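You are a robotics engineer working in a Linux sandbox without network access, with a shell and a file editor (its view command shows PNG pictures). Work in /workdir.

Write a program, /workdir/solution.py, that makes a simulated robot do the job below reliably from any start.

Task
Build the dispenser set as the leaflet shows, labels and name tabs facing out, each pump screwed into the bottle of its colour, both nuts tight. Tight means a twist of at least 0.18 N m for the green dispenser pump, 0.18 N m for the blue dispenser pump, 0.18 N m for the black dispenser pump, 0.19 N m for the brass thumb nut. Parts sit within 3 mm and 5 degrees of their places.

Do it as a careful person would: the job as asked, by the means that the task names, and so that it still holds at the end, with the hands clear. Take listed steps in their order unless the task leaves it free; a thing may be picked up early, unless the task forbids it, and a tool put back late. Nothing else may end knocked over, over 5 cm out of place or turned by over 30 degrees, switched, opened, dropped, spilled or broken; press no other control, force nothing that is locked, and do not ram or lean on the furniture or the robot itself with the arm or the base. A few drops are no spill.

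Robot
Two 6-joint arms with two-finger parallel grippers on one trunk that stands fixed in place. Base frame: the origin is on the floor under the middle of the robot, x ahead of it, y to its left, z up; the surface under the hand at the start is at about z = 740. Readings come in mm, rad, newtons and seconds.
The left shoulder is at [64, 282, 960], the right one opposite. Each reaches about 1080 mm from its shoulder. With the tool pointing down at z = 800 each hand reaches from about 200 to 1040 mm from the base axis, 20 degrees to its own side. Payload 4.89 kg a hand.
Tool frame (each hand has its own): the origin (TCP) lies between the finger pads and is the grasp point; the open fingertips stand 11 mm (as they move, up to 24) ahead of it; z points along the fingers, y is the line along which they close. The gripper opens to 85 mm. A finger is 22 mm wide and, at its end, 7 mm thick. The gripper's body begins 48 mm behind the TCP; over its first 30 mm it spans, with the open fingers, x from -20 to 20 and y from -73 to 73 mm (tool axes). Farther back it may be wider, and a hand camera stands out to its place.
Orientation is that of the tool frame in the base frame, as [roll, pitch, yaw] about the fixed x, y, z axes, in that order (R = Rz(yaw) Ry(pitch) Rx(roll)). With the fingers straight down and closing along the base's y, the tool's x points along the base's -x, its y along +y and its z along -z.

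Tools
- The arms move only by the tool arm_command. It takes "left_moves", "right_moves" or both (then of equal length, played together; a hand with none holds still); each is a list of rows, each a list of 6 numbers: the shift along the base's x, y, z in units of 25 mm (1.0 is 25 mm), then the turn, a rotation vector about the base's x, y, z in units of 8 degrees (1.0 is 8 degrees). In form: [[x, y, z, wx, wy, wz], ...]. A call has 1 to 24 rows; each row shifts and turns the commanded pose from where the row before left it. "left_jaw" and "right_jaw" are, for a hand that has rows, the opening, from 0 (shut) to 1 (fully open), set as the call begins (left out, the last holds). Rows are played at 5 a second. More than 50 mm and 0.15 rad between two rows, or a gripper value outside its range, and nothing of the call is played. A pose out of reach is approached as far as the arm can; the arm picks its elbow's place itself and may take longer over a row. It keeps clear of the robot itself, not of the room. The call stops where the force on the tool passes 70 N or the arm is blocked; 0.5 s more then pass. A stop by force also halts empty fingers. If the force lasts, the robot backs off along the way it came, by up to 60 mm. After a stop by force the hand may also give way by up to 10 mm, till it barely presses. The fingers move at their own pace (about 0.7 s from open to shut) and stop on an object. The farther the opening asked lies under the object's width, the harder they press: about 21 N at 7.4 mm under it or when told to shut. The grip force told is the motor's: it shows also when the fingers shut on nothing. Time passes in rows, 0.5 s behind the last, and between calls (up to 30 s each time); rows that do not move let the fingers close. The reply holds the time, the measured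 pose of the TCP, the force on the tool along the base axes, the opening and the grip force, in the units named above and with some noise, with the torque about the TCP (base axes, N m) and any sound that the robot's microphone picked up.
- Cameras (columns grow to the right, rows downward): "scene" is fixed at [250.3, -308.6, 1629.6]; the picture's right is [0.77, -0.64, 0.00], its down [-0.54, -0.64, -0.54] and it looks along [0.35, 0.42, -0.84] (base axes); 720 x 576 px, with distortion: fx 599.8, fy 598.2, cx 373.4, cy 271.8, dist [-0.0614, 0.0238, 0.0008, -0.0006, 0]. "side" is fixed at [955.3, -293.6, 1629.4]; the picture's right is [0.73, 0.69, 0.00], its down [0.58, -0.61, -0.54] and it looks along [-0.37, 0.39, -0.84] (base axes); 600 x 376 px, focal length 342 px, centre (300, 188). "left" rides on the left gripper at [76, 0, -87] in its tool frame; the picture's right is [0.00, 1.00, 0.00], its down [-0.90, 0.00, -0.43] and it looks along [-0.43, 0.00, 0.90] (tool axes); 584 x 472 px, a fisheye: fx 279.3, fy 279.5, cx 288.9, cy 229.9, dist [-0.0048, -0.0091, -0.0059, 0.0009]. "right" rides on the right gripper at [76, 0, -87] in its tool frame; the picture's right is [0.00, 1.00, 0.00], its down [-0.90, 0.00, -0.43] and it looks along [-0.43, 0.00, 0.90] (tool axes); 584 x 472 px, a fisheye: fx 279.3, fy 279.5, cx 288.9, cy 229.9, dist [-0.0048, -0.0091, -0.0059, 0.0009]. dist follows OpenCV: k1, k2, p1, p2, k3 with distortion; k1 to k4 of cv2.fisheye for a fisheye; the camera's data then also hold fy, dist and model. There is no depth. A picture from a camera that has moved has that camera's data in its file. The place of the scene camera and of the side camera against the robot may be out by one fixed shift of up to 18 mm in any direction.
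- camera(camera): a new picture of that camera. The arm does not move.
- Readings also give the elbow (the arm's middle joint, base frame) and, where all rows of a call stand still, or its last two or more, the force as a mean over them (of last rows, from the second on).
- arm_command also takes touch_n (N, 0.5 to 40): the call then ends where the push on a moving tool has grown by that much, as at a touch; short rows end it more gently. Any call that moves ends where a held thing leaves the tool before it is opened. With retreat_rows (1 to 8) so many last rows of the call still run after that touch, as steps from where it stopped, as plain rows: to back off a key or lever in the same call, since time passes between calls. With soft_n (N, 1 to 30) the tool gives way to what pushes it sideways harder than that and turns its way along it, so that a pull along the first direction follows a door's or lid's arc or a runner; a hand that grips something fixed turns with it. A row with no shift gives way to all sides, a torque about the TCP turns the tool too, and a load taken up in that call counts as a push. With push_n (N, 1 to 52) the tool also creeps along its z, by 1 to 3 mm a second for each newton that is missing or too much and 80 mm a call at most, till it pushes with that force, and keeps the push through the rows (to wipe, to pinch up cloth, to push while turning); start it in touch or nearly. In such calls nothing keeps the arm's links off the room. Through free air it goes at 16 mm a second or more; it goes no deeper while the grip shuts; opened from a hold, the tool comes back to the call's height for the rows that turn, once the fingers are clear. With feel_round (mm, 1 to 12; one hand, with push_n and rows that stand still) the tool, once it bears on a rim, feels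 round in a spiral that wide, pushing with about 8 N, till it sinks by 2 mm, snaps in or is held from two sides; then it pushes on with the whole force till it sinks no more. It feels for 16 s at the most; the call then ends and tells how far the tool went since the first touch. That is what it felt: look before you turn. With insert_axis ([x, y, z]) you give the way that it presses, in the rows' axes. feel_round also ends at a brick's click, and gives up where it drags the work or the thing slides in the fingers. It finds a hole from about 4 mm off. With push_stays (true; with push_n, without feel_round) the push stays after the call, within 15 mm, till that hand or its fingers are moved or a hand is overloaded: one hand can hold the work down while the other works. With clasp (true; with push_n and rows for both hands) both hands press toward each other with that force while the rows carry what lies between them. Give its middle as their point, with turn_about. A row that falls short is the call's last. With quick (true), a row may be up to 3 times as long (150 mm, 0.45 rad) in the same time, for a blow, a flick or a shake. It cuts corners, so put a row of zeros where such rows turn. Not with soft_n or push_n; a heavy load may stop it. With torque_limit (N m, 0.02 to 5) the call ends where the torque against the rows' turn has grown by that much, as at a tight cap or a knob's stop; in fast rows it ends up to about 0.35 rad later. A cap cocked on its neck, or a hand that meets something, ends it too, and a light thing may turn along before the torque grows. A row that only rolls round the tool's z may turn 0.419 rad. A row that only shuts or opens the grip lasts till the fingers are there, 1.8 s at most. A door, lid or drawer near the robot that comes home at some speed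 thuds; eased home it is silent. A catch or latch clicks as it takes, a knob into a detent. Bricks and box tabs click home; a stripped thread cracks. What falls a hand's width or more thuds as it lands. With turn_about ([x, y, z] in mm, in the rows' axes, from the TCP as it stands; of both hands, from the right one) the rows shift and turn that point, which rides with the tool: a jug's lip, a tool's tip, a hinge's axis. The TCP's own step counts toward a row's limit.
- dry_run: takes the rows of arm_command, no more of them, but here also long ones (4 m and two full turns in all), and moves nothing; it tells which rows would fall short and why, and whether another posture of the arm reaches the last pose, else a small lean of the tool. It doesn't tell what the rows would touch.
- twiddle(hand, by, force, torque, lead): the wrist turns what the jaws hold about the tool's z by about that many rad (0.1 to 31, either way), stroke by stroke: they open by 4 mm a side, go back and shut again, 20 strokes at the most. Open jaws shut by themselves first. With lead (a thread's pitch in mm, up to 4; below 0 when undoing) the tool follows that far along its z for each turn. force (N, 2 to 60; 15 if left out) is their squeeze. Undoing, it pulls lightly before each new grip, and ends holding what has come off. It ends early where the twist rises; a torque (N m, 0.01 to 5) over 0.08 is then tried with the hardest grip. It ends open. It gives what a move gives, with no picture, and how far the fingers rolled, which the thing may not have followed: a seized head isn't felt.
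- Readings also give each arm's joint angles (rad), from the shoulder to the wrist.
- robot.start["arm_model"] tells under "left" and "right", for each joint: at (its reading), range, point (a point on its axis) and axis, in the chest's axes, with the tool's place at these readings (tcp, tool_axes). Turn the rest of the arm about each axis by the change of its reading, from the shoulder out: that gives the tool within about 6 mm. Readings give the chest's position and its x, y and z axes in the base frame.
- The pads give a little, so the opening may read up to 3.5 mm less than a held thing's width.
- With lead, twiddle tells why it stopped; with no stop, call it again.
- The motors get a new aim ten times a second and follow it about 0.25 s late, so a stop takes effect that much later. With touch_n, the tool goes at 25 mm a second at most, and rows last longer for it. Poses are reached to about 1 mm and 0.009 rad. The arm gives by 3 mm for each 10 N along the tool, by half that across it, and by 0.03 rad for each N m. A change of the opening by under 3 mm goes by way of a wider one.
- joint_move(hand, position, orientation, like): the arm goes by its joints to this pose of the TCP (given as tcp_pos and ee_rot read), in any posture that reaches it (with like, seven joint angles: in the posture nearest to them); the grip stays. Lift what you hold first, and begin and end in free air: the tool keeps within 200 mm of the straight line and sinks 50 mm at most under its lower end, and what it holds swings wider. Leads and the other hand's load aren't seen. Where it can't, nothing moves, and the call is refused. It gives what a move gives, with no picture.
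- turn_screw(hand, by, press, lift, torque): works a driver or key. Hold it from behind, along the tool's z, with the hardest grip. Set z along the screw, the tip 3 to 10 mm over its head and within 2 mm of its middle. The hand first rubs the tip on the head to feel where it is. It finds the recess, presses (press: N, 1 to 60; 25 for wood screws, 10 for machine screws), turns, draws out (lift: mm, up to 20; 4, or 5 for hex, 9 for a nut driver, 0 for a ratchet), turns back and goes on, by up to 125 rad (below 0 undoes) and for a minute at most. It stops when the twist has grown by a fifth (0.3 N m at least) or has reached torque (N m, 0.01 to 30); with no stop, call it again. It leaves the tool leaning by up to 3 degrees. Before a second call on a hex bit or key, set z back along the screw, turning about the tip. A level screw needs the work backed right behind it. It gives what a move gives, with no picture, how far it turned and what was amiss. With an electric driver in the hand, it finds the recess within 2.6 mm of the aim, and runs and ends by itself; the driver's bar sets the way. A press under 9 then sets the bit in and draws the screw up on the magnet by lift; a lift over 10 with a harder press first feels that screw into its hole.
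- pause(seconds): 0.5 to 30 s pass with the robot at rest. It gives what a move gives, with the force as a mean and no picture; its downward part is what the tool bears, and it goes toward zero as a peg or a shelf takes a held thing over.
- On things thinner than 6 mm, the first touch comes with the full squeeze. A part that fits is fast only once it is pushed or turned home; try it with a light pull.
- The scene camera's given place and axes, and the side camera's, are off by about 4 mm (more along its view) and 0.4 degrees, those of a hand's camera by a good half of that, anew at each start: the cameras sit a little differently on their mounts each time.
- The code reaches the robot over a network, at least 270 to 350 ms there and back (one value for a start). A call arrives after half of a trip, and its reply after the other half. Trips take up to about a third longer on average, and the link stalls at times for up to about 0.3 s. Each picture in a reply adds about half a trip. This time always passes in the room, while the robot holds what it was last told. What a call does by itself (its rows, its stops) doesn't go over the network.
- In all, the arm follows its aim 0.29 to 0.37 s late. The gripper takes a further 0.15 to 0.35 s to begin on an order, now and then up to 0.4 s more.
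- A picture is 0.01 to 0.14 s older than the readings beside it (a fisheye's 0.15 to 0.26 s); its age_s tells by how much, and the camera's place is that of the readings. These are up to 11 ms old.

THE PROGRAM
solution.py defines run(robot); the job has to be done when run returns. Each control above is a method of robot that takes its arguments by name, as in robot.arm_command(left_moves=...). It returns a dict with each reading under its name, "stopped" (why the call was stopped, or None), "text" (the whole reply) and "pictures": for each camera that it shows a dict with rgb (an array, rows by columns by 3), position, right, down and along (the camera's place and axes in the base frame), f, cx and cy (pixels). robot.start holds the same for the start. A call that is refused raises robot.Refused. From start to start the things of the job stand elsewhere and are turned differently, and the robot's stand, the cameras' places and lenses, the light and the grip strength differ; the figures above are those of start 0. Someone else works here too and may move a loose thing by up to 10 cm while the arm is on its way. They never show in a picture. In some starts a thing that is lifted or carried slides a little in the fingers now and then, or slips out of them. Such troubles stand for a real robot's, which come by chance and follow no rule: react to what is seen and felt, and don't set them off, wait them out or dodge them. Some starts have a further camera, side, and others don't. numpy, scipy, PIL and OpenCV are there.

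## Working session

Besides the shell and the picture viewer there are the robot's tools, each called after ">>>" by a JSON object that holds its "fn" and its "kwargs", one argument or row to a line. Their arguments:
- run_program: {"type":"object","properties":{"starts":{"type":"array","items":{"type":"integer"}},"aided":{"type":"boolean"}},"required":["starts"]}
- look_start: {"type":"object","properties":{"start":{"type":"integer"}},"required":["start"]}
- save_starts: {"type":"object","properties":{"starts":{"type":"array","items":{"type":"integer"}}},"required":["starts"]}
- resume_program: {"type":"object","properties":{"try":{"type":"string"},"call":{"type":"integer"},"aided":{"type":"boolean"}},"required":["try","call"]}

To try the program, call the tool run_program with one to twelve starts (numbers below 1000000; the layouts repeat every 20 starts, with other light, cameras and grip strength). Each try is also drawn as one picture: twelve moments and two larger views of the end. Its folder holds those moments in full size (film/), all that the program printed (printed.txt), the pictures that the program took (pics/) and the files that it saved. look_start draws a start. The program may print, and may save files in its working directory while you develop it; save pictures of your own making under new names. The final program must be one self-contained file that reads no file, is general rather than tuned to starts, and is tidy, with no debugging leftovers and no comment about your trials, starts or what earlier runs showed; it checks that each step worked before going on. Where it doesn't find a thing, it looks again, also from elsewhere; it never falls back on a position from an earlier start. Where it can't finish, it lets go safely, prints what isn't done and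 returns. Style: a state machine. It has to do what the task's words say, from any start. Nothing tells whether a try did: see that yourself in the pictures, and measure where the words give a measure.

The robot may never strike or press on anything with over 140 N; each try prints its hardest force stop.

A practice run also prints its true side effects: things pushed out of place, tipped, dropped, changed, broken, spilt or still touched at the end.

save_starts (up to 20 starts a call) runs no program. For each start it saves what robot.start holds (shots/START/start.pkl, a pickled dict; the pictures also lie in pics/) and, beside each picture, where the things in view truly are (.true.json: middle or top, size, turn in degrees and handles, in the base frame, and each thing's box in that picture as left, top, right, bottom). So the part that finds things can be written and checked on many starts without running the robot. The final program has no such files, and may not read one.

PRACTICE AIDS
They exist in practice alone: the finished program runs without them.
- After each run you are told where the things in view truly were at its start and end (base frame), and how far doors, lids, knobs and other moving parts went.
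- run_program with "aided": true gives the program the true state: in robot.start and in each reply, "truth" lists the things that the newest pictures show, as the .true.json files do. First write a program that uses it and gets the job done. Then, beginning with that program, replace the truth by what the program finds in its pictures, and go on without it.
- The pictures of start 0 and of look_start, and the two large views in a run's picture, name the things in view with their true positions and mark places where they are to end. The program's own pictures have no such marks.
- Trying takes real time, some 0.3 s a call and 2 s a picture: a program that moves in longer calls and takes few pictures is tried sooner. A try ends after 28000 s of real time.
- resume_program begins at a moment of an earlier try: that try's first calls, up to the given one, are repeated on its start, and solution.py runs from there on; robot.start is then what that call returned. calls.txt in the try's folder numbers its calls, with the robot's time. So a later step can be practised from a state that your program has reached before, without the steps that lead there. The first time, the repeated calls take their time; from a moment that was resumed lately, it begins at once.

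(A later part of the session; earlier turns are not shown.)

```bash
cd /workdir; cat src/80_job.py
```

```text
# --------------------------------------------------------------------------
# The job, as a state machine
# --------------------------------------------------------------------------

TIGHT_NM = 0.19
BOTTLE_PLAY = 26.0
OVER_FLAT_PARTS = 36.0
OVER_ALL_PARTS = 195.0
MOST_SETBACKS = 15

# In the base's frame: (point, distance, bearing, slant) of the looks over the bench, and
# (x, y, z, yaw, lean) of the hand for the close looks at the base, which also calibrate the cameras.
SURVEY_LOOKS = {"left": (((-90, 300, 70), 300, 0, 42), ((-250, 240, 70), 300, -135, 40),
                         ((-190, 290, 70), 300, 75, 42), ((-10, 310, 70), 300, 85, 42)),
                "right": (((-80, -370, 0), 340, 20, 15), ((-210, -260, 0), 330, 0, 15),
                          ((-190, 0, 0), 310, 0, 15), ((-60, -280, 60), 280, -70, 25))}
BASE_LOOKS = ((-30, 60, 230, 35, 10), (-30, 0, 170, 0, 25), (-45, 0, 80, 75, 0), (-45, 0, 80, 0, 0),
              (-45, 0, 80, -75, 0))
SEARCH_SPOTS = ((-200, 0), (-200, 280), (-200, -280), (0, 290), (0, -380), (10, -190), (-50, 0))


class State(enum.Enum):
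    SURVEY = enum.auto()
    CHOOSE = enum.auto()
    FIND = enum.auto()
    PICK = enum.auto()
    PLACE = enum.auto()
    SET_DOWN = enum.auto()
    CHECK = enum.auto()
    SCREW = enum.auto()
    STRAIGHTEN = enum.auto()
    REVIEW = enum.auto()
    RECOVER = enum.auto()
    END = enum.auto()


class Job:
    """Each state is a method of its name, which gives the next state. A setback leads to RECOVER."""

    def __init__(self, robot):
        self.robot = robot
        self.arms = (Arm(robot, "left"), Arm(robot, "right"))
        self.arm = self.arms[1]
        self.bench = None
        self.part = None
        self.transfer = None
        self.hold = None
        self.just_found = None
        self.set_nudged = False
        self.reviewed = False
        self.setbacks = Counter()

    def run(self):
        state = State.SURVEY
        while state is not State.END and self.setbacks[self.part] <= MOST_SETBACKS:
            try:
                state = self.step(state)
            except (Setback, self.robot.Refused) as trouble:
                print(f"{state.name}: {trouble}".split(";")[0])
                self.setbacks[self.part] += 1
                state = State.RECOVER
        self.finish()

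    def step(self, state):
        return getattr(self, state.name.lower())()

    # ---- moving and looking ----

    def use(self, arm):
        """One arm works at a time, while the other waits out of the way."""
        if arm is not self.arm:
            self.travel(self.arm.parking)
            self.arm = arm

    def travel(self, target, opening=None):
        """An empty hand goes over all parts, in case one has been moved."""
        arm, bench = self.arm, self.bench
        hand = np.vstack([hand_balls(round(width)) for width in (arm.opening, opening) if width is not None])
        lowest = max(target.p[2], bench.table + OVER_ALL_PARTS * (length((target.p - arm.aim.p)[:2]) > 60))
        route = bench.route(arm, target, hand, bench.solids(), lowest)
        if opening is not None and route[0].p[2] > arm.aim.p[2] + 5:
            arm.move(route.pop(0))
        arm.move(*route, opening=opening)

    def look_round(self, point, distance, slant, spread, screens=()):
        """Views of a point from the robot's side, and from that far round it to the left and right."""
        plans = {arm: [self.bench.lookout(arm, point, distance, side * spread, slant, screens) for side in (-1, 0, 1)]
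                 for arm in self.arms}
        self.use(min(self.arms, key=lambda arm: sum(conceded for _, conceded in plans[arm]) - 8 * (arm is self.arm)))
        views = []
        for tool, _ in plans[self.arm]:
            if tool:
                self.travel(tool, FULL_OPENING)
                views.append(self.arm.look())
        return views

    def follow_base(self, views):
        """The base stands loose, so see whether it has slid. Gives its motion."""
        bench = self.bench
        fit = Fit(base_edges(5), bench.base, views, [3, 3, 0, 0, 0, 1.5], (8, 5, 3, 2, 2))
        if fit.quality < 0.3:
            fit = sight_base(views, bench.base.p, 110)
        ends = np.outer((-POST_Y, POST_Y), Y)
        if fit and fit.quality > 0.4 and fit.expected > 60:
            if length(fit.pose.at(ends) - bench.base.at(ends)).max() > (0.6 if len(views) > 1 else 2):
                return bench.move_base(fit.pose)
        return Pose()

    def holding(self, width):
        return self.arm.opening > 1 and -3.6 < self.arm.opening - width < 2

    def let_go(self):
        arm, part = self.arm, self.part
        part.pose, self.hold = arm.pose @ self.hold, None
        part.last_seen = part.pose.at(part.core)
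        arm.grip(arm.opening + LETTING_GO)
        self.rise()

    def rise(self):
        """Lift the open hand clear of the part."""
        self.arm.move(self.over(self.arm.aim), speed=80)

    def over(self, tool, gap=22):
        """The pose above a grasp in which the fingers are clear of the part."""
        rise = self.part.top(self.part.pose) + gap - tool.at(fingertip(0) * Z)[2]
        return backed_off(tool, max(rise, gap / 2))

    def reach_down(self, tool):
        """Bring the open fingers down round the part, by feel."""
        arm = self.arm
        if arm.feel(tool.p - arm.aim.at_height(arm.pose.p[2]).p, 4, speed=25) and arm.pose.p[2] > tool.p[2] + 3:
            raise Setback(f"the fingers met something over the {self.part.name}")
        arm.settle(tool, across=0.6, up=1.2)

    def close_on(self, width):
        self.arm.grip(0)
        if not self.holding(width):
            raise Setback(f"the fingers did not close on the {self.part.name}")

    # ---- SURVEY: find the base, calibrate both hands on it, and find the parts ----

    def survey(self):
        base = self.find_base()
        self.arms[0].move(self.arms[0].parking)
        self.bench, self.arm = Bench(base, self.arms), self.arms[1]
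        views, base_views = [], []
        for arm in reversed(self.arms):
            self.use(arm)
            for point, *way in SURVEY_LOOKS[arm.side]:
                self.travel(base @ viewpoint(np.array(point, float), *way), FULL_OPENING)
                views.append(arm.look())
            for x, y, z, yaw, lean in BASE_LOOKS:
                self.travel(base @ Pose([x, y * arm.outward, z], pointing_down(yaw * arm.outward, lean)), 0)
                base_views.append(arm.look())
            arm.calibrate(views + base_views)
        fit = Fit(base_edges(5), base, base_views + views, [10, 10, 10, 0, 0, 5], (8, 6, 4, 3, 2, 2),
                  mounts=[arm.mount for arm in self.arms])
        if fit.quality < 0.75:
            raise Setback("the base could not be measured")
        self.bench = Bench(fit.pose, self.arms)
        self.take_stock(views)
        return State.CHOOSE

    def find_base(self):
        """The base, as seen from where the hands are or else from further to the middle."""
        views = []
        for x in (None, 560, 740):
            for arm in self.arms:
                if x:
                    arm.move(arm.aim.at_height(1080), Pose([x, 210 * arm.outward, 1080], pointing_down()))
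                views.append(arm.look())
            fit = sight_base(views, [720, 0, 740], 260)
            if fit and fit.best_quality > 0.45:
                return fit.pose
        raise Setback("the base is nowhere to be seen")

    def take_stock(self, views):
        bench = self.bench
        for part in bench.parts:
            ground = bench.base.at(corners(*(np.arange(*span, part.grain) for span in WORK_AREA), [0]))
            fits = convincing(standing(bench, part, views, ground))
            sure = [fit.pose for fit in fits if fit.best_quality > 0.65]
            if sure and isinstance(part, Nut):
                part.seen_at(min(sure, key=lambda pose: length(pose.p - part.goal.p)))
            elif fits:
                part.seen_at(fits[0].pose)
            part.measured = bool(sure) and not isinstance(part, Bottle)

    # ---- CHOOSE: the next part in the leaflet's order, unless another needs seeing to first ----

    def choose(self):
        waiting = [part for part in self.bench.parts if not part.finished]
        if not waiting:
            return State.END if self.reviewed else State.REVIEW
        first = [part for part in waiting if not part.pose] or [part for part in waiting if part.in_the_way]
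        if not first and not waiting[0].seated:
            first = [part for part in waiting[1:3] if self.bench.would_be_hemmed_in(part)]
        self.part = (first or waiting)[0]
        return State.CHECK if self.part.seated else State.PICK if self.part.measured else State.FIND

    # ---- FIND: look closely at each place where the part seems to be ----

    def find(self):
        part = self.part
        for guess in self.guesses():
            part.pose = guess
            from_the_side = isinstance(part, (Bottle, Tab)) and guess.tilt < 45
            views = self.look_for_part(guess.at(part.core), 200, 40 if from_the_side else 25, 90)
            part.pose = measure(self.bench, part, views) if len(views) > 1 else None
            if part.pose:
                part.seen_at(part.pose)
                part.measured, part.seated, self.just_found = True, self.sits(part, part.pose), part
                return State.CHOOSE
        self.setbacks[part] += MOST_SETBACKS // 3
        raise Setback(f"the {part.name} is nowhere to be seen")

    def guesses(self):
        """Where the part is thought to be, then what is seen near its last place, then further off."""
        part, bench = self.part, self.bench
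        if part.pose:
            yield part.pose
        spots = [bench.base.at([x, y, 0]) for x, y in SEARCH_SPOTS]
        if part.last_seen is not None:
            last = np.r_[part.last_seen[:2], bench.table]
            spots = [last] + sorted(spots, key=lambda spot: length(spot - last))
        views = []
        for spot in spots:
            views += self.look_for_part(spot + 25 * Z, 290, 35 if isinstance(part, Bottle) else 22, 70)
            if len(views) > 1:
                yield from sightings(bench, part, views, disc(spot, 200, part.grain))

    def look_for_part(self, *where):
        solids, decoys = self.bench.solids(self.part), self.bench.decoys(self.part)
        return [view.heed(solids, decoys) for view in self.look_round(*where, solids)]

    # ---- PICK: look again from just above the part, take it and lift it out ----

    def pick(self):
        part, bench = self.part, self.bench
        its_turn = all(other.finished for other in bench.parts[:bench.parts.index(part)])
        part.in_the_way = False
        self.transfer = ((its_turn and bench.delivery(part, part.pose)) or bench.detour(part, part.pose)
                         or bench.extraction(part))
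        if not self.transfer:
            bench.mark_hindrance(part)
            raise Setback(f"no hand can take the {part.name}")
        arm, grasp, part.pose, target, _, way_in = self.transfer
        part.failed_takes.append(part.pose @ grasp.pose)
        self.use(arm)
        if length(part.pose.at(part.middle) - part.set_on.at(part.middle)) < 15 or way_in.any():
            self.travel(self.over((part.pose @ grasp.pose).shifted(way_in)), grasp.opening)
        else:
            part.pose = self.last_look(grasp)
        tool = part.pose @ grasp.pose
        arm.move(self.over(tool.shifted(way_in), 10), speed=60)
        if way_in.any():
            self.reach_down(tool.shifted(way_in))
        self.reach_down(tool)
        self.close_on(grasp.width)
        self.hold = grasp.pose.inv().shifted(arm.pose.step_to(tool)[:3] * [1, 0, 1])
        part.taken, part.measured, part.failed_takes = True, False, []
        for shift in (way_in, bench.way_out(part, part.pose.shifted(way_in), bench.solids(part))):
            if shift.any():
                arm.feel(shift, 5, speed=25)
        arm.move(arm.aim.at_height(max(tool.p[2] + part.lift, arm.aim.p[2])), speed=60)
        return State.PLACE if part.is_near(target, part.set_on) else State.SET_DOWN

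    def last_look(self, grasp):
        """Go over the part and give its pose as seen from there. A standing bottle's band only shows aslant."""
        part, arm = self.part, self.arm
        over = self.over(part.pose @ grasp.pose)
        if isinstance(part, Bottle) and part.pose.tilt < 3:
            aslant = over.R[2, 0] < 0.05
            self.travel(over if aslant else self.over(Pose(part.pose.p, pointing_down(over.yaw + 180))), grasp.opening)
            fit = Fit(part.edges, part.pose, [arm.look()], [3, 3, 0, 0, 0, 0])
            if fit.quality > 0.3 and length(fit.pose.p - part.pose.p) < 3:
                self.travel(over)
                return part.pose
        else:
            self.travel(over, grasp.opening)
            fit = fit_level(part, part.pose, [arm.look().heed(self.bench.solids(part), ())], (10, 7, 4, 2.5, 2))
            if fit.quality > 0.72 and part.is_near(fit.pose, part.pose):
                return fit.pose
            if self.just_found is part and (fit.expected < 20 or fit.quality > 0.3):
                return part.pose
        raise Setback(f"the {part.name} is not where it was")

    # ---- PLACE: carry the part to its place in the set, feel it in and let go ----

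    def place(self):
        part = self.part
        target = self.follow_base([self.carry()]) @ self.transfer.target
        self.transfer = self.transfer._replace(target=target)
        if isinstance(part, Pump):
            target = Pose(np.r_[self.bench.partner(part, Bottle).pose.at(84 * Z)[:2], target.p[2]], target.R)
        self.set_nudged = True
        if isinstance(part, Trough):
            self.lay_in(target @ self.hold.inv())
        else:
            self.insert(target @ self.hold.inv())
        self.let_go()
        part.pose, part.seated, part.turned = target, True, 0.0
        return State.CHECK

    def carry(self):
        """Bring the part over its target and see how it sits in the fingers. Gives that view."""
        arm, part, bench, hold = self.arm, self.part, self.bench, self.hold
        solids, sagged = bench.solids(part), hold.shifted(-part.sag * arm.aim.R[2])
        hand = np.vstack([hand_balls(round(arm.opening)), *(balls(way.at(part.skin), 0) for way in (hold, sagged))])
        lowest = arm.aim.p[2] + bench.table + OVER_FLAT_PARTS - part.bottom(arm.aim @ hold)
        target = self.transfer.target.shifted(max(part.lift, 50) * Z) @ hold.inv()
        route = bench.route(arm, target, hand, solids, lowest, lambda tool: bench.hazard(tool.at(hold.p), solids))
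        arm.move(*route, speed=150)
        if not self.holding(self.transfer.grasp.width):
            raise Setback(f"the {part.name} has slipped")
        view = arm.look()
        self.hold = hold_in(view, part, hold)
        if length(hold.step_to(self.hold)[3:]) > 10:
            raise Setback(f"the {part.name} has swung in the fingers")
        return view

    def lower(self, height, force, speed=15):
        """Lower the hand to a height, or till its load touches something. Gives the height it got to."""
        self.arm.feel((height - self.arm.aim.p[2]) * Z, force, speed)
        if not self.holding(self.transfer.grasp.width):
            raise Setback(f"the {self.part.name} has slipped out")
        return self.arm.pose.p[2]

    def insert(self, seat):
        """Lower the hand to its seat. Where the part catches on a rim, lift it and try just beside."""
        part, arm, floor = self.part, self.arm, seat.p[2]
        arm.move(seat.at_height(arm.aim.p[2] - 4), speed=60)
        rim = floor + (14 if isinstance(part, Pump) else part.entry)
        if self.lower(rim, 3, speed=25) > rim + 6:
            raise Setback(f"the {part.name} meets something on its way in")
        untried = disc(np.zeros(3), 2.6, 0.6)
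        for attempt in range(12):
            spot = seat.shifted(untried[0]).at_height(arm.aim.p[2] + 4 * (attempt > 0))
            if attempt:
                arm.move(arm.aim.at_height(spot.p[2]), spot, speed=40)
            arm.settle(spot, self.hold.at(part.guides))
            caught = self.lower(floor - 8, 6) > floor + part.sunk
            tried = (arm.pose.p - seat.p) * [1, 1, 0]
            if caught and attempt % 4 == 0 and not isinstance(part, (Pump, Trough)):
                arm.play([arm.aim] * 3, push_n=8, feel_round=3, insert_axis=[0, 0, -1])
            if arm.pose.p[2] < floor + part.sunk:
                return
            untried = untried[1:][length(untried[1:] - tried) > 1.0]
            if not len(untried):
                break
        raise Setback(f"the {part.name} does not go in")

    def lay_in(self, seat):
        """The trough is held by one end. That end goes in first; drawn to its wall and wagged, the other follows."""
        arm, inward = self.arm, unit(((seat @ self.hold).p - seat.p) * [1, 1, 0])
        self.insert(seat.shifted(1.5 * inward))
        arm.play([arm.aim.shifted(-back * inward).turned(angle * Z)
                  for back, angle in np.repeat([(3, 0), (2, 1.2), (2, -1.2), (2, 0)], 3, axis=0)])

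    # ---- SET_DOWN: put the part on a spare spot, to be taken anew from there ----

    def set_down(self):
        part, target = self.part, self.transfer.target
        self.carry()
        seat = target @ self.hold.inv()
        if isinstance(part, Pump) and part.is_near(target, part.stored_at):
            arrived = self.feed_into_rack(seat)
        else:
            arrived = self.lower(seat.p[2] - 10 - part.sag, 4, speed=25) < seat.p[2] + 12 + part.sag / 2
        if not arrived:
            self.bench.strays += [solid.moved(target) for solid in part.solids]
            raise Setback(f"the {part.name} can't be set down here")
        self.bench.strays.clear()
        self.let_go()
        self.setbacks[part] += 1
        if self.set_nudged:
            self.measure_set()
        return State.FIND

    def feed_into_rack(self, seat):
        """Get the tube of a pump, which may hang askew, into its rack. Tells whether it went in."""
        arm = self.arm
        for shift in disc(117 * Z, 13, 6):
            start = seat.shifted(shift)
            arm.move(arm.aim.at_height(start.p[2]), start, speed=60)
            arm.feel(-1.08 * shift, 3, speed=25)
            if arm.pose.p[2] < seat.p[2] + 33:
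                return True
        return False

    # ---- CHECK: see that the part sits in its place ----

    def check(self):
        part = self.part
        seen = self.seen_in_set(part, [self.arm.look()]) if part.thread and not part.tight else None
        if not self.sits(part, seen):
            seen = self.seen_in_set(part, self.look_at_set(part))
        if not self.sits(part, seen):
            later = self.bench.parts[self.bench.parts.index(part) + 1:]
            if not part.turned and (isinstance(part, (Trough, Tab)) or not any(other.seated for other in later)):
                part.pose, part.seated = seen, False
            raise Setback(f"the {part.name} does not sit in its place")
        if isinstance(part, Bottle):
            part.pose = seen
        if part.thread and not part.tight:
            return State.SCREW
        if isinstance(part, Pump):
            return State.STRAIGHTEN
        if isinstance(part, Bar):
            self.measure_set()
        part.finished = True
        return State.CHOOSE

    def look_at_set(self, part):
        if isinstance(part, Bottle):
            views = self.look_round(part.goal.at([0, 0, 70]), 200, 55, 30)
        else:
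            views = self.look_round(part.goal.at(part.core), 200, 35, 45)
        if views:
            self.follow_base(views)
            self.set_nudged = False
        return views

    def seen_in_set(self, part, views):
        """The pose in which the views show a part that has been put in, or None."""
        if not views:
            return None
        fit = fit_free(part, part.pose, views, 0.25)
        if fit.best_quality < 0.4:
            return None
        return part.right_way_round(fit.pose, views, part.pose) if isinstance(part, (Bottle, Tab)) else fit.pose

    def sits(self, part, pose):
        """Whether that is the part's place for now. A bottle's last few degrees are left to STRAIGHTEN."""
        if not pose:
            return False
        place = part.goal if part.tight else part.set_on.shifted(-part.pitch * part.turned / 360 * Z)
        askew = 0 if part.thread else abs(wrap(pose.yaw - place.yaw, 360 / len(part.spins)))
        raised = abs(pose.at(part.guides)[:, 2] - place.p[2]).max()
        leeway = 30 if isinstance(part, Bottle) else 5
        return max(length(pose.p - place.p), raised) < 3 and pose.tilt < 5 and askew < leeway

    def measure_set(self):
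        """See where the base and the bottles are after a nudge: the pumps have to hit their necks."""
        bottles = [part for part in self.bench.parts if isinstance(part, Bottle)]
        views = self.look_at_set(bottles[1])
        for bottle in bottles:
            seen = bottle.seated and self.seen_in_set(bottle, views)
            if self.sits(bottle, seen):
                bottle.pose = seen

    # ---- SCREW: turn a nut or a pump down, stroke by stroke, till it is tight ----

    def screw(self):
        part = self.part
        arm, grasp = self.go_over_thread(), part.turning
        while part.turned < part.thread + 720:
            self.take_thread()
            first = arm.posture(arm.pose).roll
            part.tight = self.stroke()
            angle = first - arm.posture(arm.pose).roll
            part.turned += angle
            height = max(part.pose.p[2] - part.pitch * angle / 360, part.goal.p[2])
            if part.tight and isinstance(part, Pump):
                arm.twist(-BOTTLE_PLAY, step=5, rest=2)
                angle -= BOTTLE_PLAY
            part.pose = part.pose.turned(-angle * Z).at_height(height)
            arm.grip(grasp.opening)
            if part.tight or isinstance(part, Pump):
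                self.rise()
            if part.tight:
                return State.CHECK
        part.turned = 0.0
        raise Setback(f"the {part.name} does not get tight")

    def go_over_thread(self):
        part = self.part
        over = self.over(part.pose @ part.turning.pose)
        self.use(max(self.arms, key=lambda arm: min(arm.posture(over).spare, 30) + (arm is self.arm)))
        self.travel(self.over(self.wound_back()), part.turning.opening)
        return self.arm

    def wound_back(self):
        """The grasp on a threaded part that leaves the wrist the most room to turn it clockwise."""
        part, arm = self.part, self.arm
        tools = [part.pose.turned(yaw * Z) @ part.turning.pose for yaw in part.turning_yaws]
        limit = ROLL_LIMIT - (2 if part.turned < part.thread - 60 else BOTTLE_PLAY + 5)
        return max((tool for tool in tools if arm.posture(tool).roll < limit), key=lambda tool: arm.posture(tool).roll)

    def take_thread(self):
        arm, tool, width = self.arm, self.wound_back(), self.part.turning.width
        arm.twist(arm.posture(arm.aim).roll - arm.posture(tool).roll)
        if arm.pose.p[2] > tool.p[2] + 5:
            self.reach_down(tool)
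        else:
            arm.settle(tool, across=1.3, up=1.0)
        self.close_on(width)

    def stroke(self):
        """Turn the held part as far as the wrist goes, slowly near its seat. Tells whether it got tight."""
        part, arm = self.part, self.arm

        def left():
            return arm.posture(arm.aim).roll + ROLL_LIMIT

        if part.turned == 0:
            arm.play([arm.aim.shifted(-1.2 * Z)])
        end = arm.posture(arm.aim).roll - (part.thread - 70 - part.turned)
        for _ in range(40):
            if left() < 4 or arm.torque > 0.1:
                break
            free = min(arm.posture(arm.aim).roll - end, left())
            if free > 5:
                stop = arm.twist(free, pitch=part.pitch, rest=2, torque_limit=0.15)
            else:
                stop = arm.twist(min(left(), 60), step=3, pitch=part.pitch, rest=2, torque_limit=0.1)
            if stop and left() > 7:
                arm.twist(4, step=2.1, rest=2)
        return self.tighten(left())

    def tighten(self, room):
        """Turn on in small steps till the twist, as a mean of three readings, is well over what is asked.

        Where the fingers slip before that, a smaller margin will do.
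        """
        twists, most = [], 0.0
        for _ in range(int(min(room, 80) / 2)):
            self.arm.twist(2, rest=2)
            twists.append(self.arm.torque)
            most = max(most, sum(twists[-3:]) / 3)
            if most > TIGHT_NM + 0.09:
                return True
        return most > TIGHT_NM + 0.05

    # ---- STRAIGHTEN: a bottle turns along with its pump, so turn its label back to the front ----

    def straighten(self):
        pump = self.part
        bottle = self.bench.partner(pump, Bottle)
        for _ in range(4):
            seen = self.seen_in_set(bottle, self.look_at_set(bottle))
            if not seen:
                break
            bottle.pose = seen
            askew = wrap(seen.yaw - bottle.goal.yaw)
            if abs(askew) < 2.5:
                pump.finished = True
                return State.CHOOSE
            angle = np.clip(askew, -BOTTLE_PLAY, BOTTLE_PLAY)
            arm = self.go_over_thread()
            self.take_thread()
            arm.twist(angle, step=3, rest=2)
            pump.pose = pump.pose.turned(-angle * Z)
            arm.grip(pump.turning.opening)
            self.rise()
        raise Setback(f"the label of the {bottle.name} does not face out")

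    # ---- REVIEW: look the whole set over, and check again what seems amiss ----

    def review(self):
        views = self.look_round(self.bench.base.at([-30, 0, 70]), 250, 45, 35)
        self.reviewed = True
        for part in self.bench.parts:
            seen = self.seen_in_set(part, views)
            if not self.sits(part, seen):
                part.finished = False
            elif isinstance(part, Bottle) and abs(wrap(seen.yaw - part.goal.yaw)) > 3.5:
                self.bench.partner(part, Pump).finished = False
        return State.CHOOSE

    # ---- RECOVER: back off, and try again with a fresh look ----

    def recover(self):
        arm, part = self.arm, self.part
        if not part:
            arm.move(arm.aim.at_height(arm.parking.p[2]), arm.parking)
            return State.SURVEY
        if self.hold and arm.grip(0) > 1:
            return self.keep_load()
        if self.hold:
            part.pose, part.last_seen, self.hold = None, (arm.pose @ self.hold).at(part.core), None
        part.measured = False
        arm.grip(arm.opening + LETTING_GO)
        arm.feel(-45 * arm.aim.R[:, 2], 10, speed=25)
        self.travel(arm.parking)
        if self.setbacks[part] % 3 == 1 or self.set_nudged:
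            self.measure_set()
        return State.CHOOSE

    def keep_load(self):
        """The part is still in the fingers, maybe only just. Have it set down, if there is a spot for it."""
        arm, part, take = self.arm, self.part, self.transfer
        if not self.holding(take.grasp.width):
            self.hold = self.hold.shifted(-part.sag * arm.aim.R[2])
        clear = (take.target @ self.hold.inv()).p[2] + part.lift
        arm.move(arm.aim.at_height(max(clear, arm.aim.p[2] + 5)), speed=40)
        take = take._replace(grasp=take.grasp._replace(pose=self.hold.inv(), width=round(arm.opening)))
        self.transfer = self.bench.into_the_open(part, arm.aim @ self.hold, [take]) or take
        return State.PLACE if part.is_near(self.transfer.target, part.set_on) else State.SET_DOWN

    # ---- the end: empty hands, out of the way, and a word on what is left ----

    def finish(self):
        for deed in (self.put_load_down, self.withdraw) if self.bench else ():
            try:
                deed()
            except (Setback, self.robot.Refused) as trouble:
                print(f"END: {trouble}")
        left = [part.name for part in self.bench.parts if not part.finished] if self.bench else ["everything"]
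        print(f"Not done: {', '.join(left)}." if left else "The dispenser set is built.")

    def put_load_down(self):
        if self.hold and self.recover() is State.SET_DOWN:
            self.set_down()

    def withdraw(self):
        arm = self.arm
        if self.hold:
            arm.feel((self.bench.table - arm.aim.p[2]) * Z, 4, speed=25)
            self.let_go()
        arm.grip(arm.opening + LETTING_GO)
        self.travel(arm.parking)


def run(robot):
    Job(robot).run()
```

```bash
cd /workdir; cat src/40_parts.py src/50_arm.py
```

```text
# --------------------------------------------------------------------------
# The parts. A part's frame has its origin under its middle, x along its length and its label on -y.
# --------------------------------------------------------------------------

# pose: the tool in the part's frame; opening: of the fingers on their way there.
Grasp = namedtuple("Grasp", "pose width opening cost")


def pinch(point, depth, yaw, lean, width, opening, cost=0.0):
    """A grasp at a point of the part, with the fingertips going past it by a depth."""
    pose = Pose(point, pointing_down(yaw, lean)).nudged([0, 0, depth - fingertip(width), 0, 0, 0])
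    return Grasp(pose, width, opening, cost)


def rolled(grasps, rolls):
    return [grasp._replace(pose=grasp.pose @ level(0, 0, 0, roll)) for grasp in grasps for roll in rolls]


def either_way(grasps):
    """These grasps, with the camera on either side."""
    return rolled(grasps, (0, 180))


def facing(pose, view):
    """The direction from a part to a camera, in the part's frame."""
    return unit(pose.inv().at(view.pose.p))


class Part:
    """What is known of one part. The subclasses describe each kind:

    solids   its shape
    stand    the shape of what it is stored in
    heights  how high over the table it stands: where it is stored, and elsewhere
    yaws     the turns at which it is searched for
    grain    the step in which it is searched for
    core     a point of it, with its colour showing within a halo of that from any side
    socket   how much of its foot is hidden once it is put in
    grasps   the ways to hold it for putting it in
    rescues  further ways to hold it, for when it has fallen
    spins    the turns about its z that leave it the same
    flips    the axes about which a half turn leaves its edges the same
    sag      how far it can slide down in the fingers and still be held
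    entry    how far over where it is set on it is clear of the set
    sunk     how far over where it is set on it has found its way in
    guides   the points of it that have to find their way in
    pitch    the pitch of its thread, which runs over an angle of thread
    turning  the grasp for screwing it, which may be taken at several yaws
    """

    stand = ()
    heights = (0,)
    grain = 4.0
    socket = 0.0
    sag = 0.0
    spins = (0,)
    flips = (X, Y, Z)
    guides = ((0, 0, 0),)
    pitch, thread = 0.0, 0.0

    def __init__(self, name, colour, base, place):
        self.name, self.colour = name, colour
        self.goal, self.table = base @ level(*place, -90), base.p[2]
        self.pose = None
        self.measured = False
        self.last_seen = None
        self.stored_at = None
        self.in_the_way = False
        self.failed_takes = []
        self.taken = False
        self.seated = False
        self.turned = 0.0
        self.tight = False
        self.finished = False
        self.lift = max(self.entry + 5 + self.sag, 22)
        self.skin = np.vstack([np.r_[solid.block(), skin(solid.block(), 8)] for solid in self.solids])
        self.edges, self.sunken_edges = self.edges_above(0.5), self.edges_above(self.socket)

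    @property
    def set_on(self):
        """Where it is let go of: its goal, or the start of its thread."""
        return self.goal.turned(self.thread * Z).shifted(self.pitch * self.thread / 360 * Z)

    def seen_at(self, pose):
        """Keep where it has been seen. Till it is first taken, its stand is with it."""
        self.pose, self.last_seen = pose, pose.at(self.core)
        if not self.taken and pose.tilt < 3 and abs(pose.p[2] - self.table - self.heights[0]) < 3:
            self.stored_at = pose

    def failures(self, tool):
        """How often it could not be taken with the tool about there."""
        return sum(length(tool.step_to(failed)) < 25 for failed in self.failed_takes)

    def top(self, pose):
        return pose.at(self.skin)[:, 2].max()

    def bottom(self, pose):
        return pose.at(self.skin)[:, 2].min()

    def is_near(self, pose, place):
        """Whether the part is about at a place, whichever way round."""
        return bool(place) and length(pose.at(self.middle) - place.at(self.middle)) < 6

    @property
    def middle(self):
        heights = self.edges.point[:, 2]
        return (heights.min() + heights.max()) / 2 * Z

    def edges_at(self, pose):
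        return self.sunken_edges if length(pose.p - self.goal.p) < 6 else self.edges

    def rescues_at(self, pose):
        return self.rescues

    def likely(self, cores, views):
        """Those of the places for its core at which most views show the part's colour."""
        shown = np.array([view.shows(cores, 0.6 * self.grain) for view in views])
        votes = (shown & np.array([view.gaps(cores, self.colour) <= self.halo for view in views])).sum(0)
        return cores[(votes >= 2) & (votes > 0.4 * shown.sum(0))]

    def evidence(self, pose, views):
        """How much speaks for a pose against its flips."""
        return -pose.tilt

    def right_way_round(self, pose, views, expected):
        """The pose or that flip of it which the views speak for; failing that, the one nearest to what is expected."""
        ways = [pose] + [pose.turned(180 * pose.R @ axis, pose.at(self.middle)) for axis in self.flips]
        return max(ways, key=lambda way: self.evidence(way, views) + 0.03 * np.trace(way.R.T @ expected.R))


class Bottle(Part):
    BAND = (24.8, 19.6)
    solids = (Solid(24.5, 19, (0, 106), 18), Solid(13, 13, (106, 128), 13))
    yaws = (0, 60, 120)
    core, halo = 84 * Z, 22
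    grasps = [pinch([0, 0, 82 + abs(lean) / 6], 8, yaw, lean, 38, opening, abs(lean - 2) + (58 - opening))
              for yaw in (0, 180) for lean in range(-48, 49, 12) for opening in (58, 48)]
    rescues = either_way([pinch(z * Z, depth, yaw, lean, width, width + room, abs(z - 66) / 2 + 28 - room - depth)
                          for yaw, width in ((0, 38), (90, 49)) for lean in range(-135, 136, 15)
                          for z in (66, 86, 44, 22) for depth, room in ((8, 20), (8, 10), (1, 10))]
                         + [pinch(119 * Z, 3, yaw, 90, 24, 38, 60) for yaw in range(0, 360, 15)])
    sag, entry, sunk = 32.0, 33.0, 8.0

    def edges_above(self, z):
        band = oval(*self.BAND, np.arange(0, 360, 7.5))
        return (border(band, 88.3, Z, self.colour) + border(band, 79.8, -Z, self.colour)
                + flanks(band, (81, 84, 87), self.colour))

    def stripe(self):
        """The lower edge of the stripe that heads the label."""
        return border(oval(*self.BAND, np.arange(-135, -44, 7.5)), 74.3, -Z, self.colour)

    def labelled_edges(self):
        """The band and the label's stripe, whose ends tell the bottle's yaw."""
        sides = np.repeat([-1, 1], 8)
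        points, normals = oval(*self.BAND, 52.5 * sides - 90)
        heights = np.outer(np.tile(np.linspace(75.4, 76.2, 8), 2), Z)
        ends = Edges(points + heights, Z, np.cross(Z, normals) * sides[:, None], normals, NO_FACE, self.colour)
        return self.edges + self.stripe() + ends

    def evidence(self, pose, views):
        """The label's stripe tells the front, and the glass walls tell which end is the foot."""
        def share(edges, reach):
            matches = [Match(edges, pose, view, reach) for view in views]
            return sum(match.hits(pose, 0.6 * reach) - 0.2 * match.expected for match in matches)

        walls = flanks(oval(*self.BAND, np.arange(0, 360, 5)), range(6, 50, 4), "glass")
        return share(self.stripe(), 2) + share(walls, 6) if pose.tilt < 135 else -np.inf

    def right_way_round(self, pose, views, expected):
        pose = super().right_way_round(pose, views, expected)
        return Fit(self.labelled_edges(), pose, views, [2, 2, 0, 0, 0, 8], frame=pose).pose


class Bar(Part):
    solids = (Solid(143, 24, (0, 4)),)
    stand = (Solid((-107, -95), 32, (-14, 0)), Solid((95, 107), 32, (-14, 0)), Solid(100, 5, (-14, -10)))
    heights, yaws, grain = (14, 0), range(0, 180, 6), 7.0
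    core = 2 * Z
    grasps = [pinch(2 * Z, depth, 0, lean, 48, 64, abs(lean) + 9 - depth)
              for lean in (-15, 0, 15) for depth in (9, 5, 1.5)]
    rescues = [pinch([x, 0, 2], depth, 0, 0, 48, 55, abs(x) - depth) for x in (-20, 0, 20) for depth in (5, 1.5)]
    spins = (0, 180)
    entry, sunk = 23.0, 6.0
    guides = ((POST_Y, 0, 0), (-POST_Y, 0, 0))

    def edges_above(self, z):
        edges = slab(rectangle(142.8, 23.7, 7), 0, 4, self.colour)
        points, normals = circle(16.8, 23)
        for x in (-POCKET_PITCH, 0, POCKET_PITCH):
            edges += slab((points + x * X, -normals), 0, 4, self.colour)
        return edges

    def likely(self, cores, views):
        """Steel has no colour of its own, so the bar is told by its middle hole."""
        hole = rim(circle(16.8, 12), 2 * Z, self.colour)
        return cores[np.argsort(-contrast(hole, cores, np.eye(3), views, 4))[:150]]


class Nut(Part):
    solids = (Solid(13.5, 13.5, (4, 14), 13.5), Solid(7, 7, (0, 4), 7))
    yaws = (0,)
    core, halo = 10 * Z, 5
    grasps = [pinch(7 * Z, depth - abs(lean) / 14, 0, lean, 27, opening, abs(lean) + (43 - opening))
              for lean in range(-28, 29, 7) for opening, depth in ((43, 4), (34, 1.5))]
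    rescues = either_way([pinch([x, 0, z], depth, 0, lean, 27, opening, 43 - opening) for opening in (43, 34)
                          for x, z, depth, lean in ((0, 10, 3, 45), (0, 9, 5, 70), (0, 9, 6, 90), (0, 9, 5, 110),
                                                    (3.5, 2.5, 3, 135), (0, 8, 1, 160), (0, 8, 4, 180))]
                         + [pinch([x, 0, z], 0, 0, lean, 14, 20, 40)
                            for x, z, lean in ((0, 3.5, 180), (9, -2, 150), (8, -4, 135), (5.5, -6, 120))]
                         + rolled([pinch(7 * Z, -2, 0, 90, 14, 21, 20), pinch(9 * Z, -8.5, 0, 90, 10, 22, 40)], [90]))
    spins = range(0, 360, 10)
    entry, sunk = 10.0, 3.0
    pitch, thread = 1.0, 2160.0
    turning, turning_yaws = pinch(7 * Z, 3.5, 0, 0, 27, 37), range(0, 360, 30)

    def edges_above(self, z):
        return slab(circle(12.8, 36), 3.9, 13.8, self.colour) + flanks(circle(12.8, 72), (6, 9, 12), self.colour)

    def evidence(self, pose, views):
        """Its top is plain. The boss under it shows from below by its shading, and from the side by its colour."""
        face = np.vstack([circle(radius, 24)[0] for radius in np.arange(5.5, 10)])
        plane = face + Z
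        signs = []
        for view in views:
            up = facing(pose, view)[2]
            if abs(up) > 0.7:
                grey = sample(view.smooth, view.project(pose.at(face + 14 * (up > 0) * Z))).mean(1) + 1e-3
                shading = (grey - plane @ np.linalg.pinv(plane) @ grey).std() / grey.mean()
                signs.append(np.sign(up) * (1 - shading / 0.07))
            elif abs(up) < 0.45:
                boss = sample(view.smooth, view.project(pose.at(circle(6.5, 24)[0] + 0.5 * Z)))
                signs.append(is_coloured(boss, self.colour).mean())
        return np.median(signs) if signs else 0


class Pump(Part):
    """Its frame lies under the collar, with x along the nozzle."""

    solids = (Solid(14, 14, (0, 17), 14), Solid(6, 6, (-22, 33), 6), Solid(10, 10, (33, 48), 10),
              Solid((0, 32), 5, (38, 48), 4), Solid(2.5, 2.5, (-108, 0), 2.5))
    stand = (Solid(29, 36, (-115, 0)), Solid(45, 36, (-115, -111)))
    heights, yaws = (115,), range(0, 360, 20)
    core, halo = 8 * Z, 9
    grasps = [pinch(9 * Z, depth, yaw, lean, 28, 41, abs(lean)) for yaw in (0, 180)
              for lean, depth in ((0, 3.5), (-12, 3.5), (12, 3.5), (-22, 3), (22, 3), (-32, 1.5), (32, 1.5))]
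    flips = ()
    entry, sunk = 127.0, 5.0
    pitch, thread = 3.0, 536.0
    turning, turning_yaws = pinch(9 * Z, 3.5, 0, 0, 28, 39), (0, 180)

    def edges_above(self, z):
        return (slab(circle(13.6, 36), 1.6, 15.2, self.colour) + flanks(circle(13.6, 72), (4, 8, 12), self.colour)
                + slab(teardrop(8.9, 26.5, 3.1, 2), 43.5, 46.7, self.colour))

    def rescues_at(self, pose):
        """It may lie on any side, and is taken from the upper one: round its collar, across it, or by its tube."""
        grasps = []
        for yaw in heading(-pose.R[2]) + np.arange(-48, 49, 12):
            grasps += [pinch(9 * Z, depth, yaw, lean, 28, opening, 41 - opening) for opening in (41, 35)
                       for lean, depth in ((0, 3.5), (45, 2.5), (65, 4), (90, 5), (115, 4), (135, 2.5))]
            grasps += rolled([pinch(8.5 * Z, -8, yaw, 90, 16.5, 24, 60)], [90])
            grasps += [pinch(z * Z, 3 - abs(lean - 90) / 15, yaw, lean, 4.5, 9 - z // 8, -z)
                       for z in (-45, -70, -95) for lean in (55, 75, 90, 105, 120, 140)]
        return either_way(grasps)


class Trough(Part):
    solids = (Solid(110, 18, (0, 2.5)), Solid((-110, -107), 18, (0, 16)), Solid((107, 110), 18, (0, 16)),
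              Solid(110, (-18, -15), (0, 16)), Solid(110, (15, 18), (0, 16)))
    yaws, grain = range(0, 180, 6), 7.0
    core, halo, socket = 8 * Z, 16, 6.0
    grasps = [pinch([108.6, 0, 12], 3.4, yaw, 18, 3, 20) for yaw in (90, 270)]
    rescues = ([pinch([x, 0, 9], 4, 0, 0, 35.5, 50, abs(x)) for x in (-50, 0, 50)]
               + either_way(pinch([108.6, 6 * side, 13], 0, 90 * side, 45, 3, 20) for side in (-1, 1)))
    spins = (0, 180)
    entry, sunk = 13.0, 2.5
    guides = ((110, 0, 0), (-110, 0, 0))

    def edges_above(self, z):
        return slab(rectangle(109.7, 17.7, 4), z, 14.9, self.colour)


class Tab(Part):
    solids = (Solid(27, 2.5, (0, 28)),)
    stand = (Solid(36, 20, (-5, 9)),)
    heights, yaws = (5, 0), range(-180, 0, 12)
    core, halo, socket = 19 * Z, 5, 8.5
    grasps = [pinch(20 * Z, depth, 90, lean, 54, 68, abs(lean - 15))
              for lean, depth in ((15, 6), (22, 5), (30, 4), (0, 8))]
    rescues = either_way([pinch([0, side * y, z], depth, 90, side * lean, 54, opening, 68 - opening)
                          for side in (-1, 1) for opening in (68, 60)
                          for y, z, depth, lean in ((0, 20, 6, 15), (-6.9, 13, 1.2, 45), (0, 14, 1.5, 90),
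                                                    (-6.9, 15, 1.2, 135), (0, 8, 6, 165))]
                         + rolled([pinch(14 * Z, 1.5, 90, lean, 28, 36, 20) for lean in (-90, 90)], [90])
                         + [pinch([x, 0, z], 0, 0, lean, 5, 16, 30) for x in (-17, 0, 17) for z in (9, 19)
                            for lean in range(0, 360, 45)])
    entry, sunk = 14.0, 5.0

    def edges_above(self, z):
        return (slab(rectangle(26.6, 2.55, 3), z, 27.3, self.colour)
                + flanks((corners((-26.6, 26.6), (-2.5, 2.5), [0]), None), (13, 16, 19, 22, 25), self.colour))

    def edges_at(self, pose):
        in_its_stand = abs(self.bottom(pose) - self.table - self.heights[0]) < 2
        return self.sunken_edges if in_its_stand and pose.tilt < 20 else super().edges_at(pose)

    def evidence(self, pose, views):
        """The name is lettered across the upper half of its front."""
        rows = pose.at(corners(np.arange(-20, 20, 0.5), [-2.5], (17.5, 19, 20.5)))
        total = 0.0
        for view in views:
            if facing(pose, view)[1] < -0.35:
                grey = sample(view.smooth, view.project(rows)).mean(1).reshape(-1, 3)
                total += min((grey - cv2.blur(grey, (1, 15))).std() / (grey.mean() + 0.05) / 0.035, 3) - 1
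        return total


def leaflet_parts(base):
    """All parts with their goals, in the order of the leaflet."""
    row = (("black", -POCKET_PITCH), ("blue", 0), ("green", POCKET_PITCH))
    return ([Bottle(f"{colour} bottle", colour, base, (0, y, 6)) for colour, y in row]
            + [Bar("locking bar", "steel", base, (0, 0, 114))]
            + [Nut(f"{side} nut", "brass", base, (0, y, 118)) for side, y in (("left", POST_Y), ("right", -POST_Y))]
            + [Pump(f"{colour} pump", colour, base, (0, y, 120)) for colour, y in row]
            + [Trough("drip trough", "black", base, (TROUGH_X, 0, 26))]
            + [Tab(f"{colour} name tab", colour, base, (SLOT_X, y, 22)) for colour, y in row])


# --------------------------------------------------------------------------
# One arm with its gripper and camera
# --------------------------------------------------------------------------

ROLL_LIMIT = 170.0
MOST_LEAN = 63.0

Posture = namedtuple("Posture", "spare fold bearing roll joints")


class Setback(Exception):
    """A step did not go as it should."""


class Arm:
    def __init__(self, robot, side):
        self.robot, self.side = robot, side
        self.reply = robot.start
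        self.offset = np.zeros(3)
        self.aim = self.pose
        self.mount = Mount()
        self.outward = 1 if side == "left" else -1
        self.parking = Pose([380, 600 * self.outward, 1080], pointing_down())
        model = robot.start["arm_model"][side]
        points, axes = np.array(model["point"]), np.array(model["axis"])
        self.shoulder = np.array(robot.start["chest position"]) + points[0]
        self.wrist_offset = (points[6] - points[0]) @ axes[1]
        self.wrist_link = abs((points[6] - points[5]) @ axes[5])
        self.hand_length = abs((model["tcp"] - points[5]) @ axes[6])
        self.full_stretch = length(np.cross(np.diff(points[[1, 3, 4]], axis=0), axes[1])).sum()

    def reading(self, name):
        return np.array(self.reply[f"{self.side}_{name}"], float)

    @property
    def pose(self):
        axes = Rotation.from_euler("xyz", self.reading("ee_rot")).as_matrix()
        return Pose(self.reading("tcp_pos") + self.offset, axes)

    @property
    def opening(self):
        return float(self.reading("width"))

    @property
    def torque(self):
        """The twist against turning clockwise, in N m."""
        return float(self.reading("ft_torque")[2])

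    def calibrate(self, views):
        """Find by how much the readings of the tool's place are off against the places of its camera."""
        own = [view for view in views if view.mount is self.mount]
        terms = np.vstack([np.c_[view.tool.R, X, Y] for view in own])
        *_, x, y = np.linalg.lstsq(terms, np.concatenate([view.stated.p - view.tool.p for view in own]), rcond=None)[0]
        self.offset += [x, y, 0]
        self.aim = self.aim.shifted([x, y, 0])

    def posture(self, pose):
        """For a tool pose: how much further the arm could stretch and fold, the heading of its plane,
        how far the last joint is from the middle of its range, and the joints' places from the shoulder out."""
        pointing = pose.R[:, 2]
        wrist = pose.p - self.hand_length * pointing - self.shoulder
        bearing = heading(wrist) - np.degrees(np.arcsin(np.clip(self.wrist_offset / length(wrist[:2]), -1, 1)))
        across = turn(bearing * Z) @ Y
        link = unit(np.cross(pointing, across))
        bend = wrist - self.wrist_link * link
        forearm_end = bend - self.wrist_offset * across
        stretch = length(forearm_end)
        rise = np.sqrt(max(self.full_stretch ** 2 - stretch ** 2, 0)) / 2
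        elbow = 0.53 * forearm_end + rise * np.cross(forearm_end / stretch, across)
        roll = heading([-pose.R[:, 0] @ link, -pose.R[:, 1] @ link])
        aside = self.wrist_offset * across
        joints = self.shoulder + np.array([aside, elbow + aside, elbow, forearm_end, bend, wrist])
        fold = min(stretch - 165, forearm_end @ np.cross(across, Z) - 85)
        return Posture(self.full_stretch - stretch, fold, bearing, roll, joints)

    def strain(self, pose):
        """How awkward a pose is for the arm; endless if it is out of reach."""
        lean = 180 - pose.tilt
        if lean > MOST_LEAN:
            return np.inf
        spare, fold, _, roll, _ = self.posture(pose)
        if min(spare, fold) < 14 or abs(roll) > ROLL_LIMIT - 5:
            return np.inf
        return 0.2 * max(60 - min(spare, fold), 0) + 0.02 * abs(roll) + 0.01 * lean ** 2

    def reaches(self, pose):
        return self.strain(pose) < np.inf

    def within_reach(self, pose):
        """The pose, drawn in or pushed out as far as the arm needs it."""
        for _ in range(4):
            spare, fold, bearing, _, _ = self.posture(pose)
            if min(spare, fold) >= 6:
                break
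            pose = pose.shifted((min(spare - 6, 0) - min(fold - 6, 0)) * turn(bearing * Z) @ X)
        return pose

    def limbs(self, pose):
        """Balls that cover the arm down to the wrist."""
        joints = self.posture(pose).joints
        return balls(np.vstack([np.linspace(*link) for link in zip(joints, joints[1:], (8, 3, 8, 4, 3))]), 72)

    def split(self, pose):
        """The tool's yaw, counted within the wrist's range, and its lean as a rotation vector."""
        _, _, z, w = Rotation.from_matrix(pose.R @ pointing_down()).as_quat()
        posture = self.posture(pose)
        near = posture.bearing + posture.roll
        yaw = near + wrap(2 * np.degrees(np.arctan2(z, w)) - near)
        return yaw, turn_of(turn(-yaw * Z) @ pose.R @ pointing_down())

    def line(self, start, end, speed):
        """The poses of the rows from one pose to another; fast lines ease in and out."""
        (yaw_a, lean_a), (yaw_b, lean_b) = self.split(start), self.split(end)
        angle = np.hypot(yaw_b - yaw_a, length(lean_b - lean_a))
        count = int(np.ceil(max(length(end.p - start.p) / (speed / 5), angle / 7.5, 1)))
        steps = np.r_[0.35, 0.7, np.ones(count - 2), 0.7, 0.35] if count > 2 and speed > 50 else np.ones(count)
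        shares = np.cumsum(steps) / steps.sum()
        axes = [turn((yaw_a + share * (yaw_b - yaw_a)) * Z) @ turn(lean_a + share * (lean_b - lean_a)) @ pointing_down()
                for share in shares]
        return [self.within_reach(Pose(start.p + share * (end.p - start.p), R)) for share, R in zip(shares, axes)]

    def play(self, poses, opening=None, **options):
        """Move through these poses, one to a row. Gives the reason of a stop, or None."""
        if opening is not None:
            options[f"{self.side}_jaw"] = float(np.clip(opening / FULL_OPENING, 0, 1))
        for first in range(0, len(poses), 24):
            track = [self.aim] + poses[first:first + 24]
            rows = [np.r_[(b.p - a.p) / 25, turn_of(b.R @ a.R.T) / 8].round(6).tolist()
                    for a, b in zip(track, track[1:])]
            self.reply = self.robot.arm_command(**{f"{self.side}_moves": rows}, **options)
            yields = "push_n" in options
            stop = self.reply["stopped"]
            if not stop and not yields and length(self.pose.p - track[-1].p) > 8:
                stop = "short of its aim"
            self.aim = self.pose if stop or yields else track[-1]
            if stop:
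                return stop
        return None

    def move(self, *targets, speed=220, opening=None):
        """Move through free air."""
        track = [self.aim, *targets]
        legs = [(a, b) for a, b in zip(track, track[1:]) if length(a.step_to(b)) > 0.01] or [track[:2]]
        stop = self.play([pose for a, b in legs for pose in self.line(a, b, speed)], opening)
        if stop:
            raise Setback(f"the {self.side} arm was {stop}")

    def settle(self, target, points=((0, 0, 0),), across=0.4, up=1.6):
        """Correct the aim till these points of the tool frame are that near to their places.

        The arm ignores tiny moves, so each correction rides on a small hop.
        """
        for attempt in range(6):
            miss = target.at(points) - self.pose.at(points)
            if length(miss / [across, across, up]).max() < 1 + 0.15 * attempt:
                break
            gain = 0.8 if attempt == 0 else 0.5
            aim = self.aim.shifted(gain * miss.mean(0))
            if len(points) > 1:
                aim = aim.turned(0.5 * turn_of(target.R @ self.pose.R.T) * Z, aim.at(points).mean(0))
            self.play([aim.shifted(3 * Z), aim, aim])

    def feel(self, shift, force, speed=15):
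        """Move by a shift, or till something pushes back. Tells whether it did."""
        return self.play(self.line(self.aim, self.aim.shifted(shift), speed), touch_n=force) is not None

    def twist(self, angle, step=23.5, pitch=0.0, rest=0, **options):
        """Turn clockwise about the vertical, following a thread. Gives the reason of a stop, or None."""
        angles = np.linspace(0, angle, int(abs(angle) / step) + 2)[1:]
        poses = [self.aim.turned(-part * Z).shifted(-pitch * part / 360 * Z) for part in angles]
        return self.play(poses + rest * poses[-1:], **options)

    def grip(self, opening):
        """Set the fingers and wait till they stand."""
        self.play([self.aim] * 3, opening)
        return self.opening

    def look(self):
        self.reply = self.robot.pause(seconds=0.5)
        self.aim = self.aim.nudged(0.5 * self.aim.step_to(self.pose))
        picture = self.robot.camera(camera=self.side)["pictures"][self.side]
        return View(picture, self.mount, self.pose, self.opening)
```

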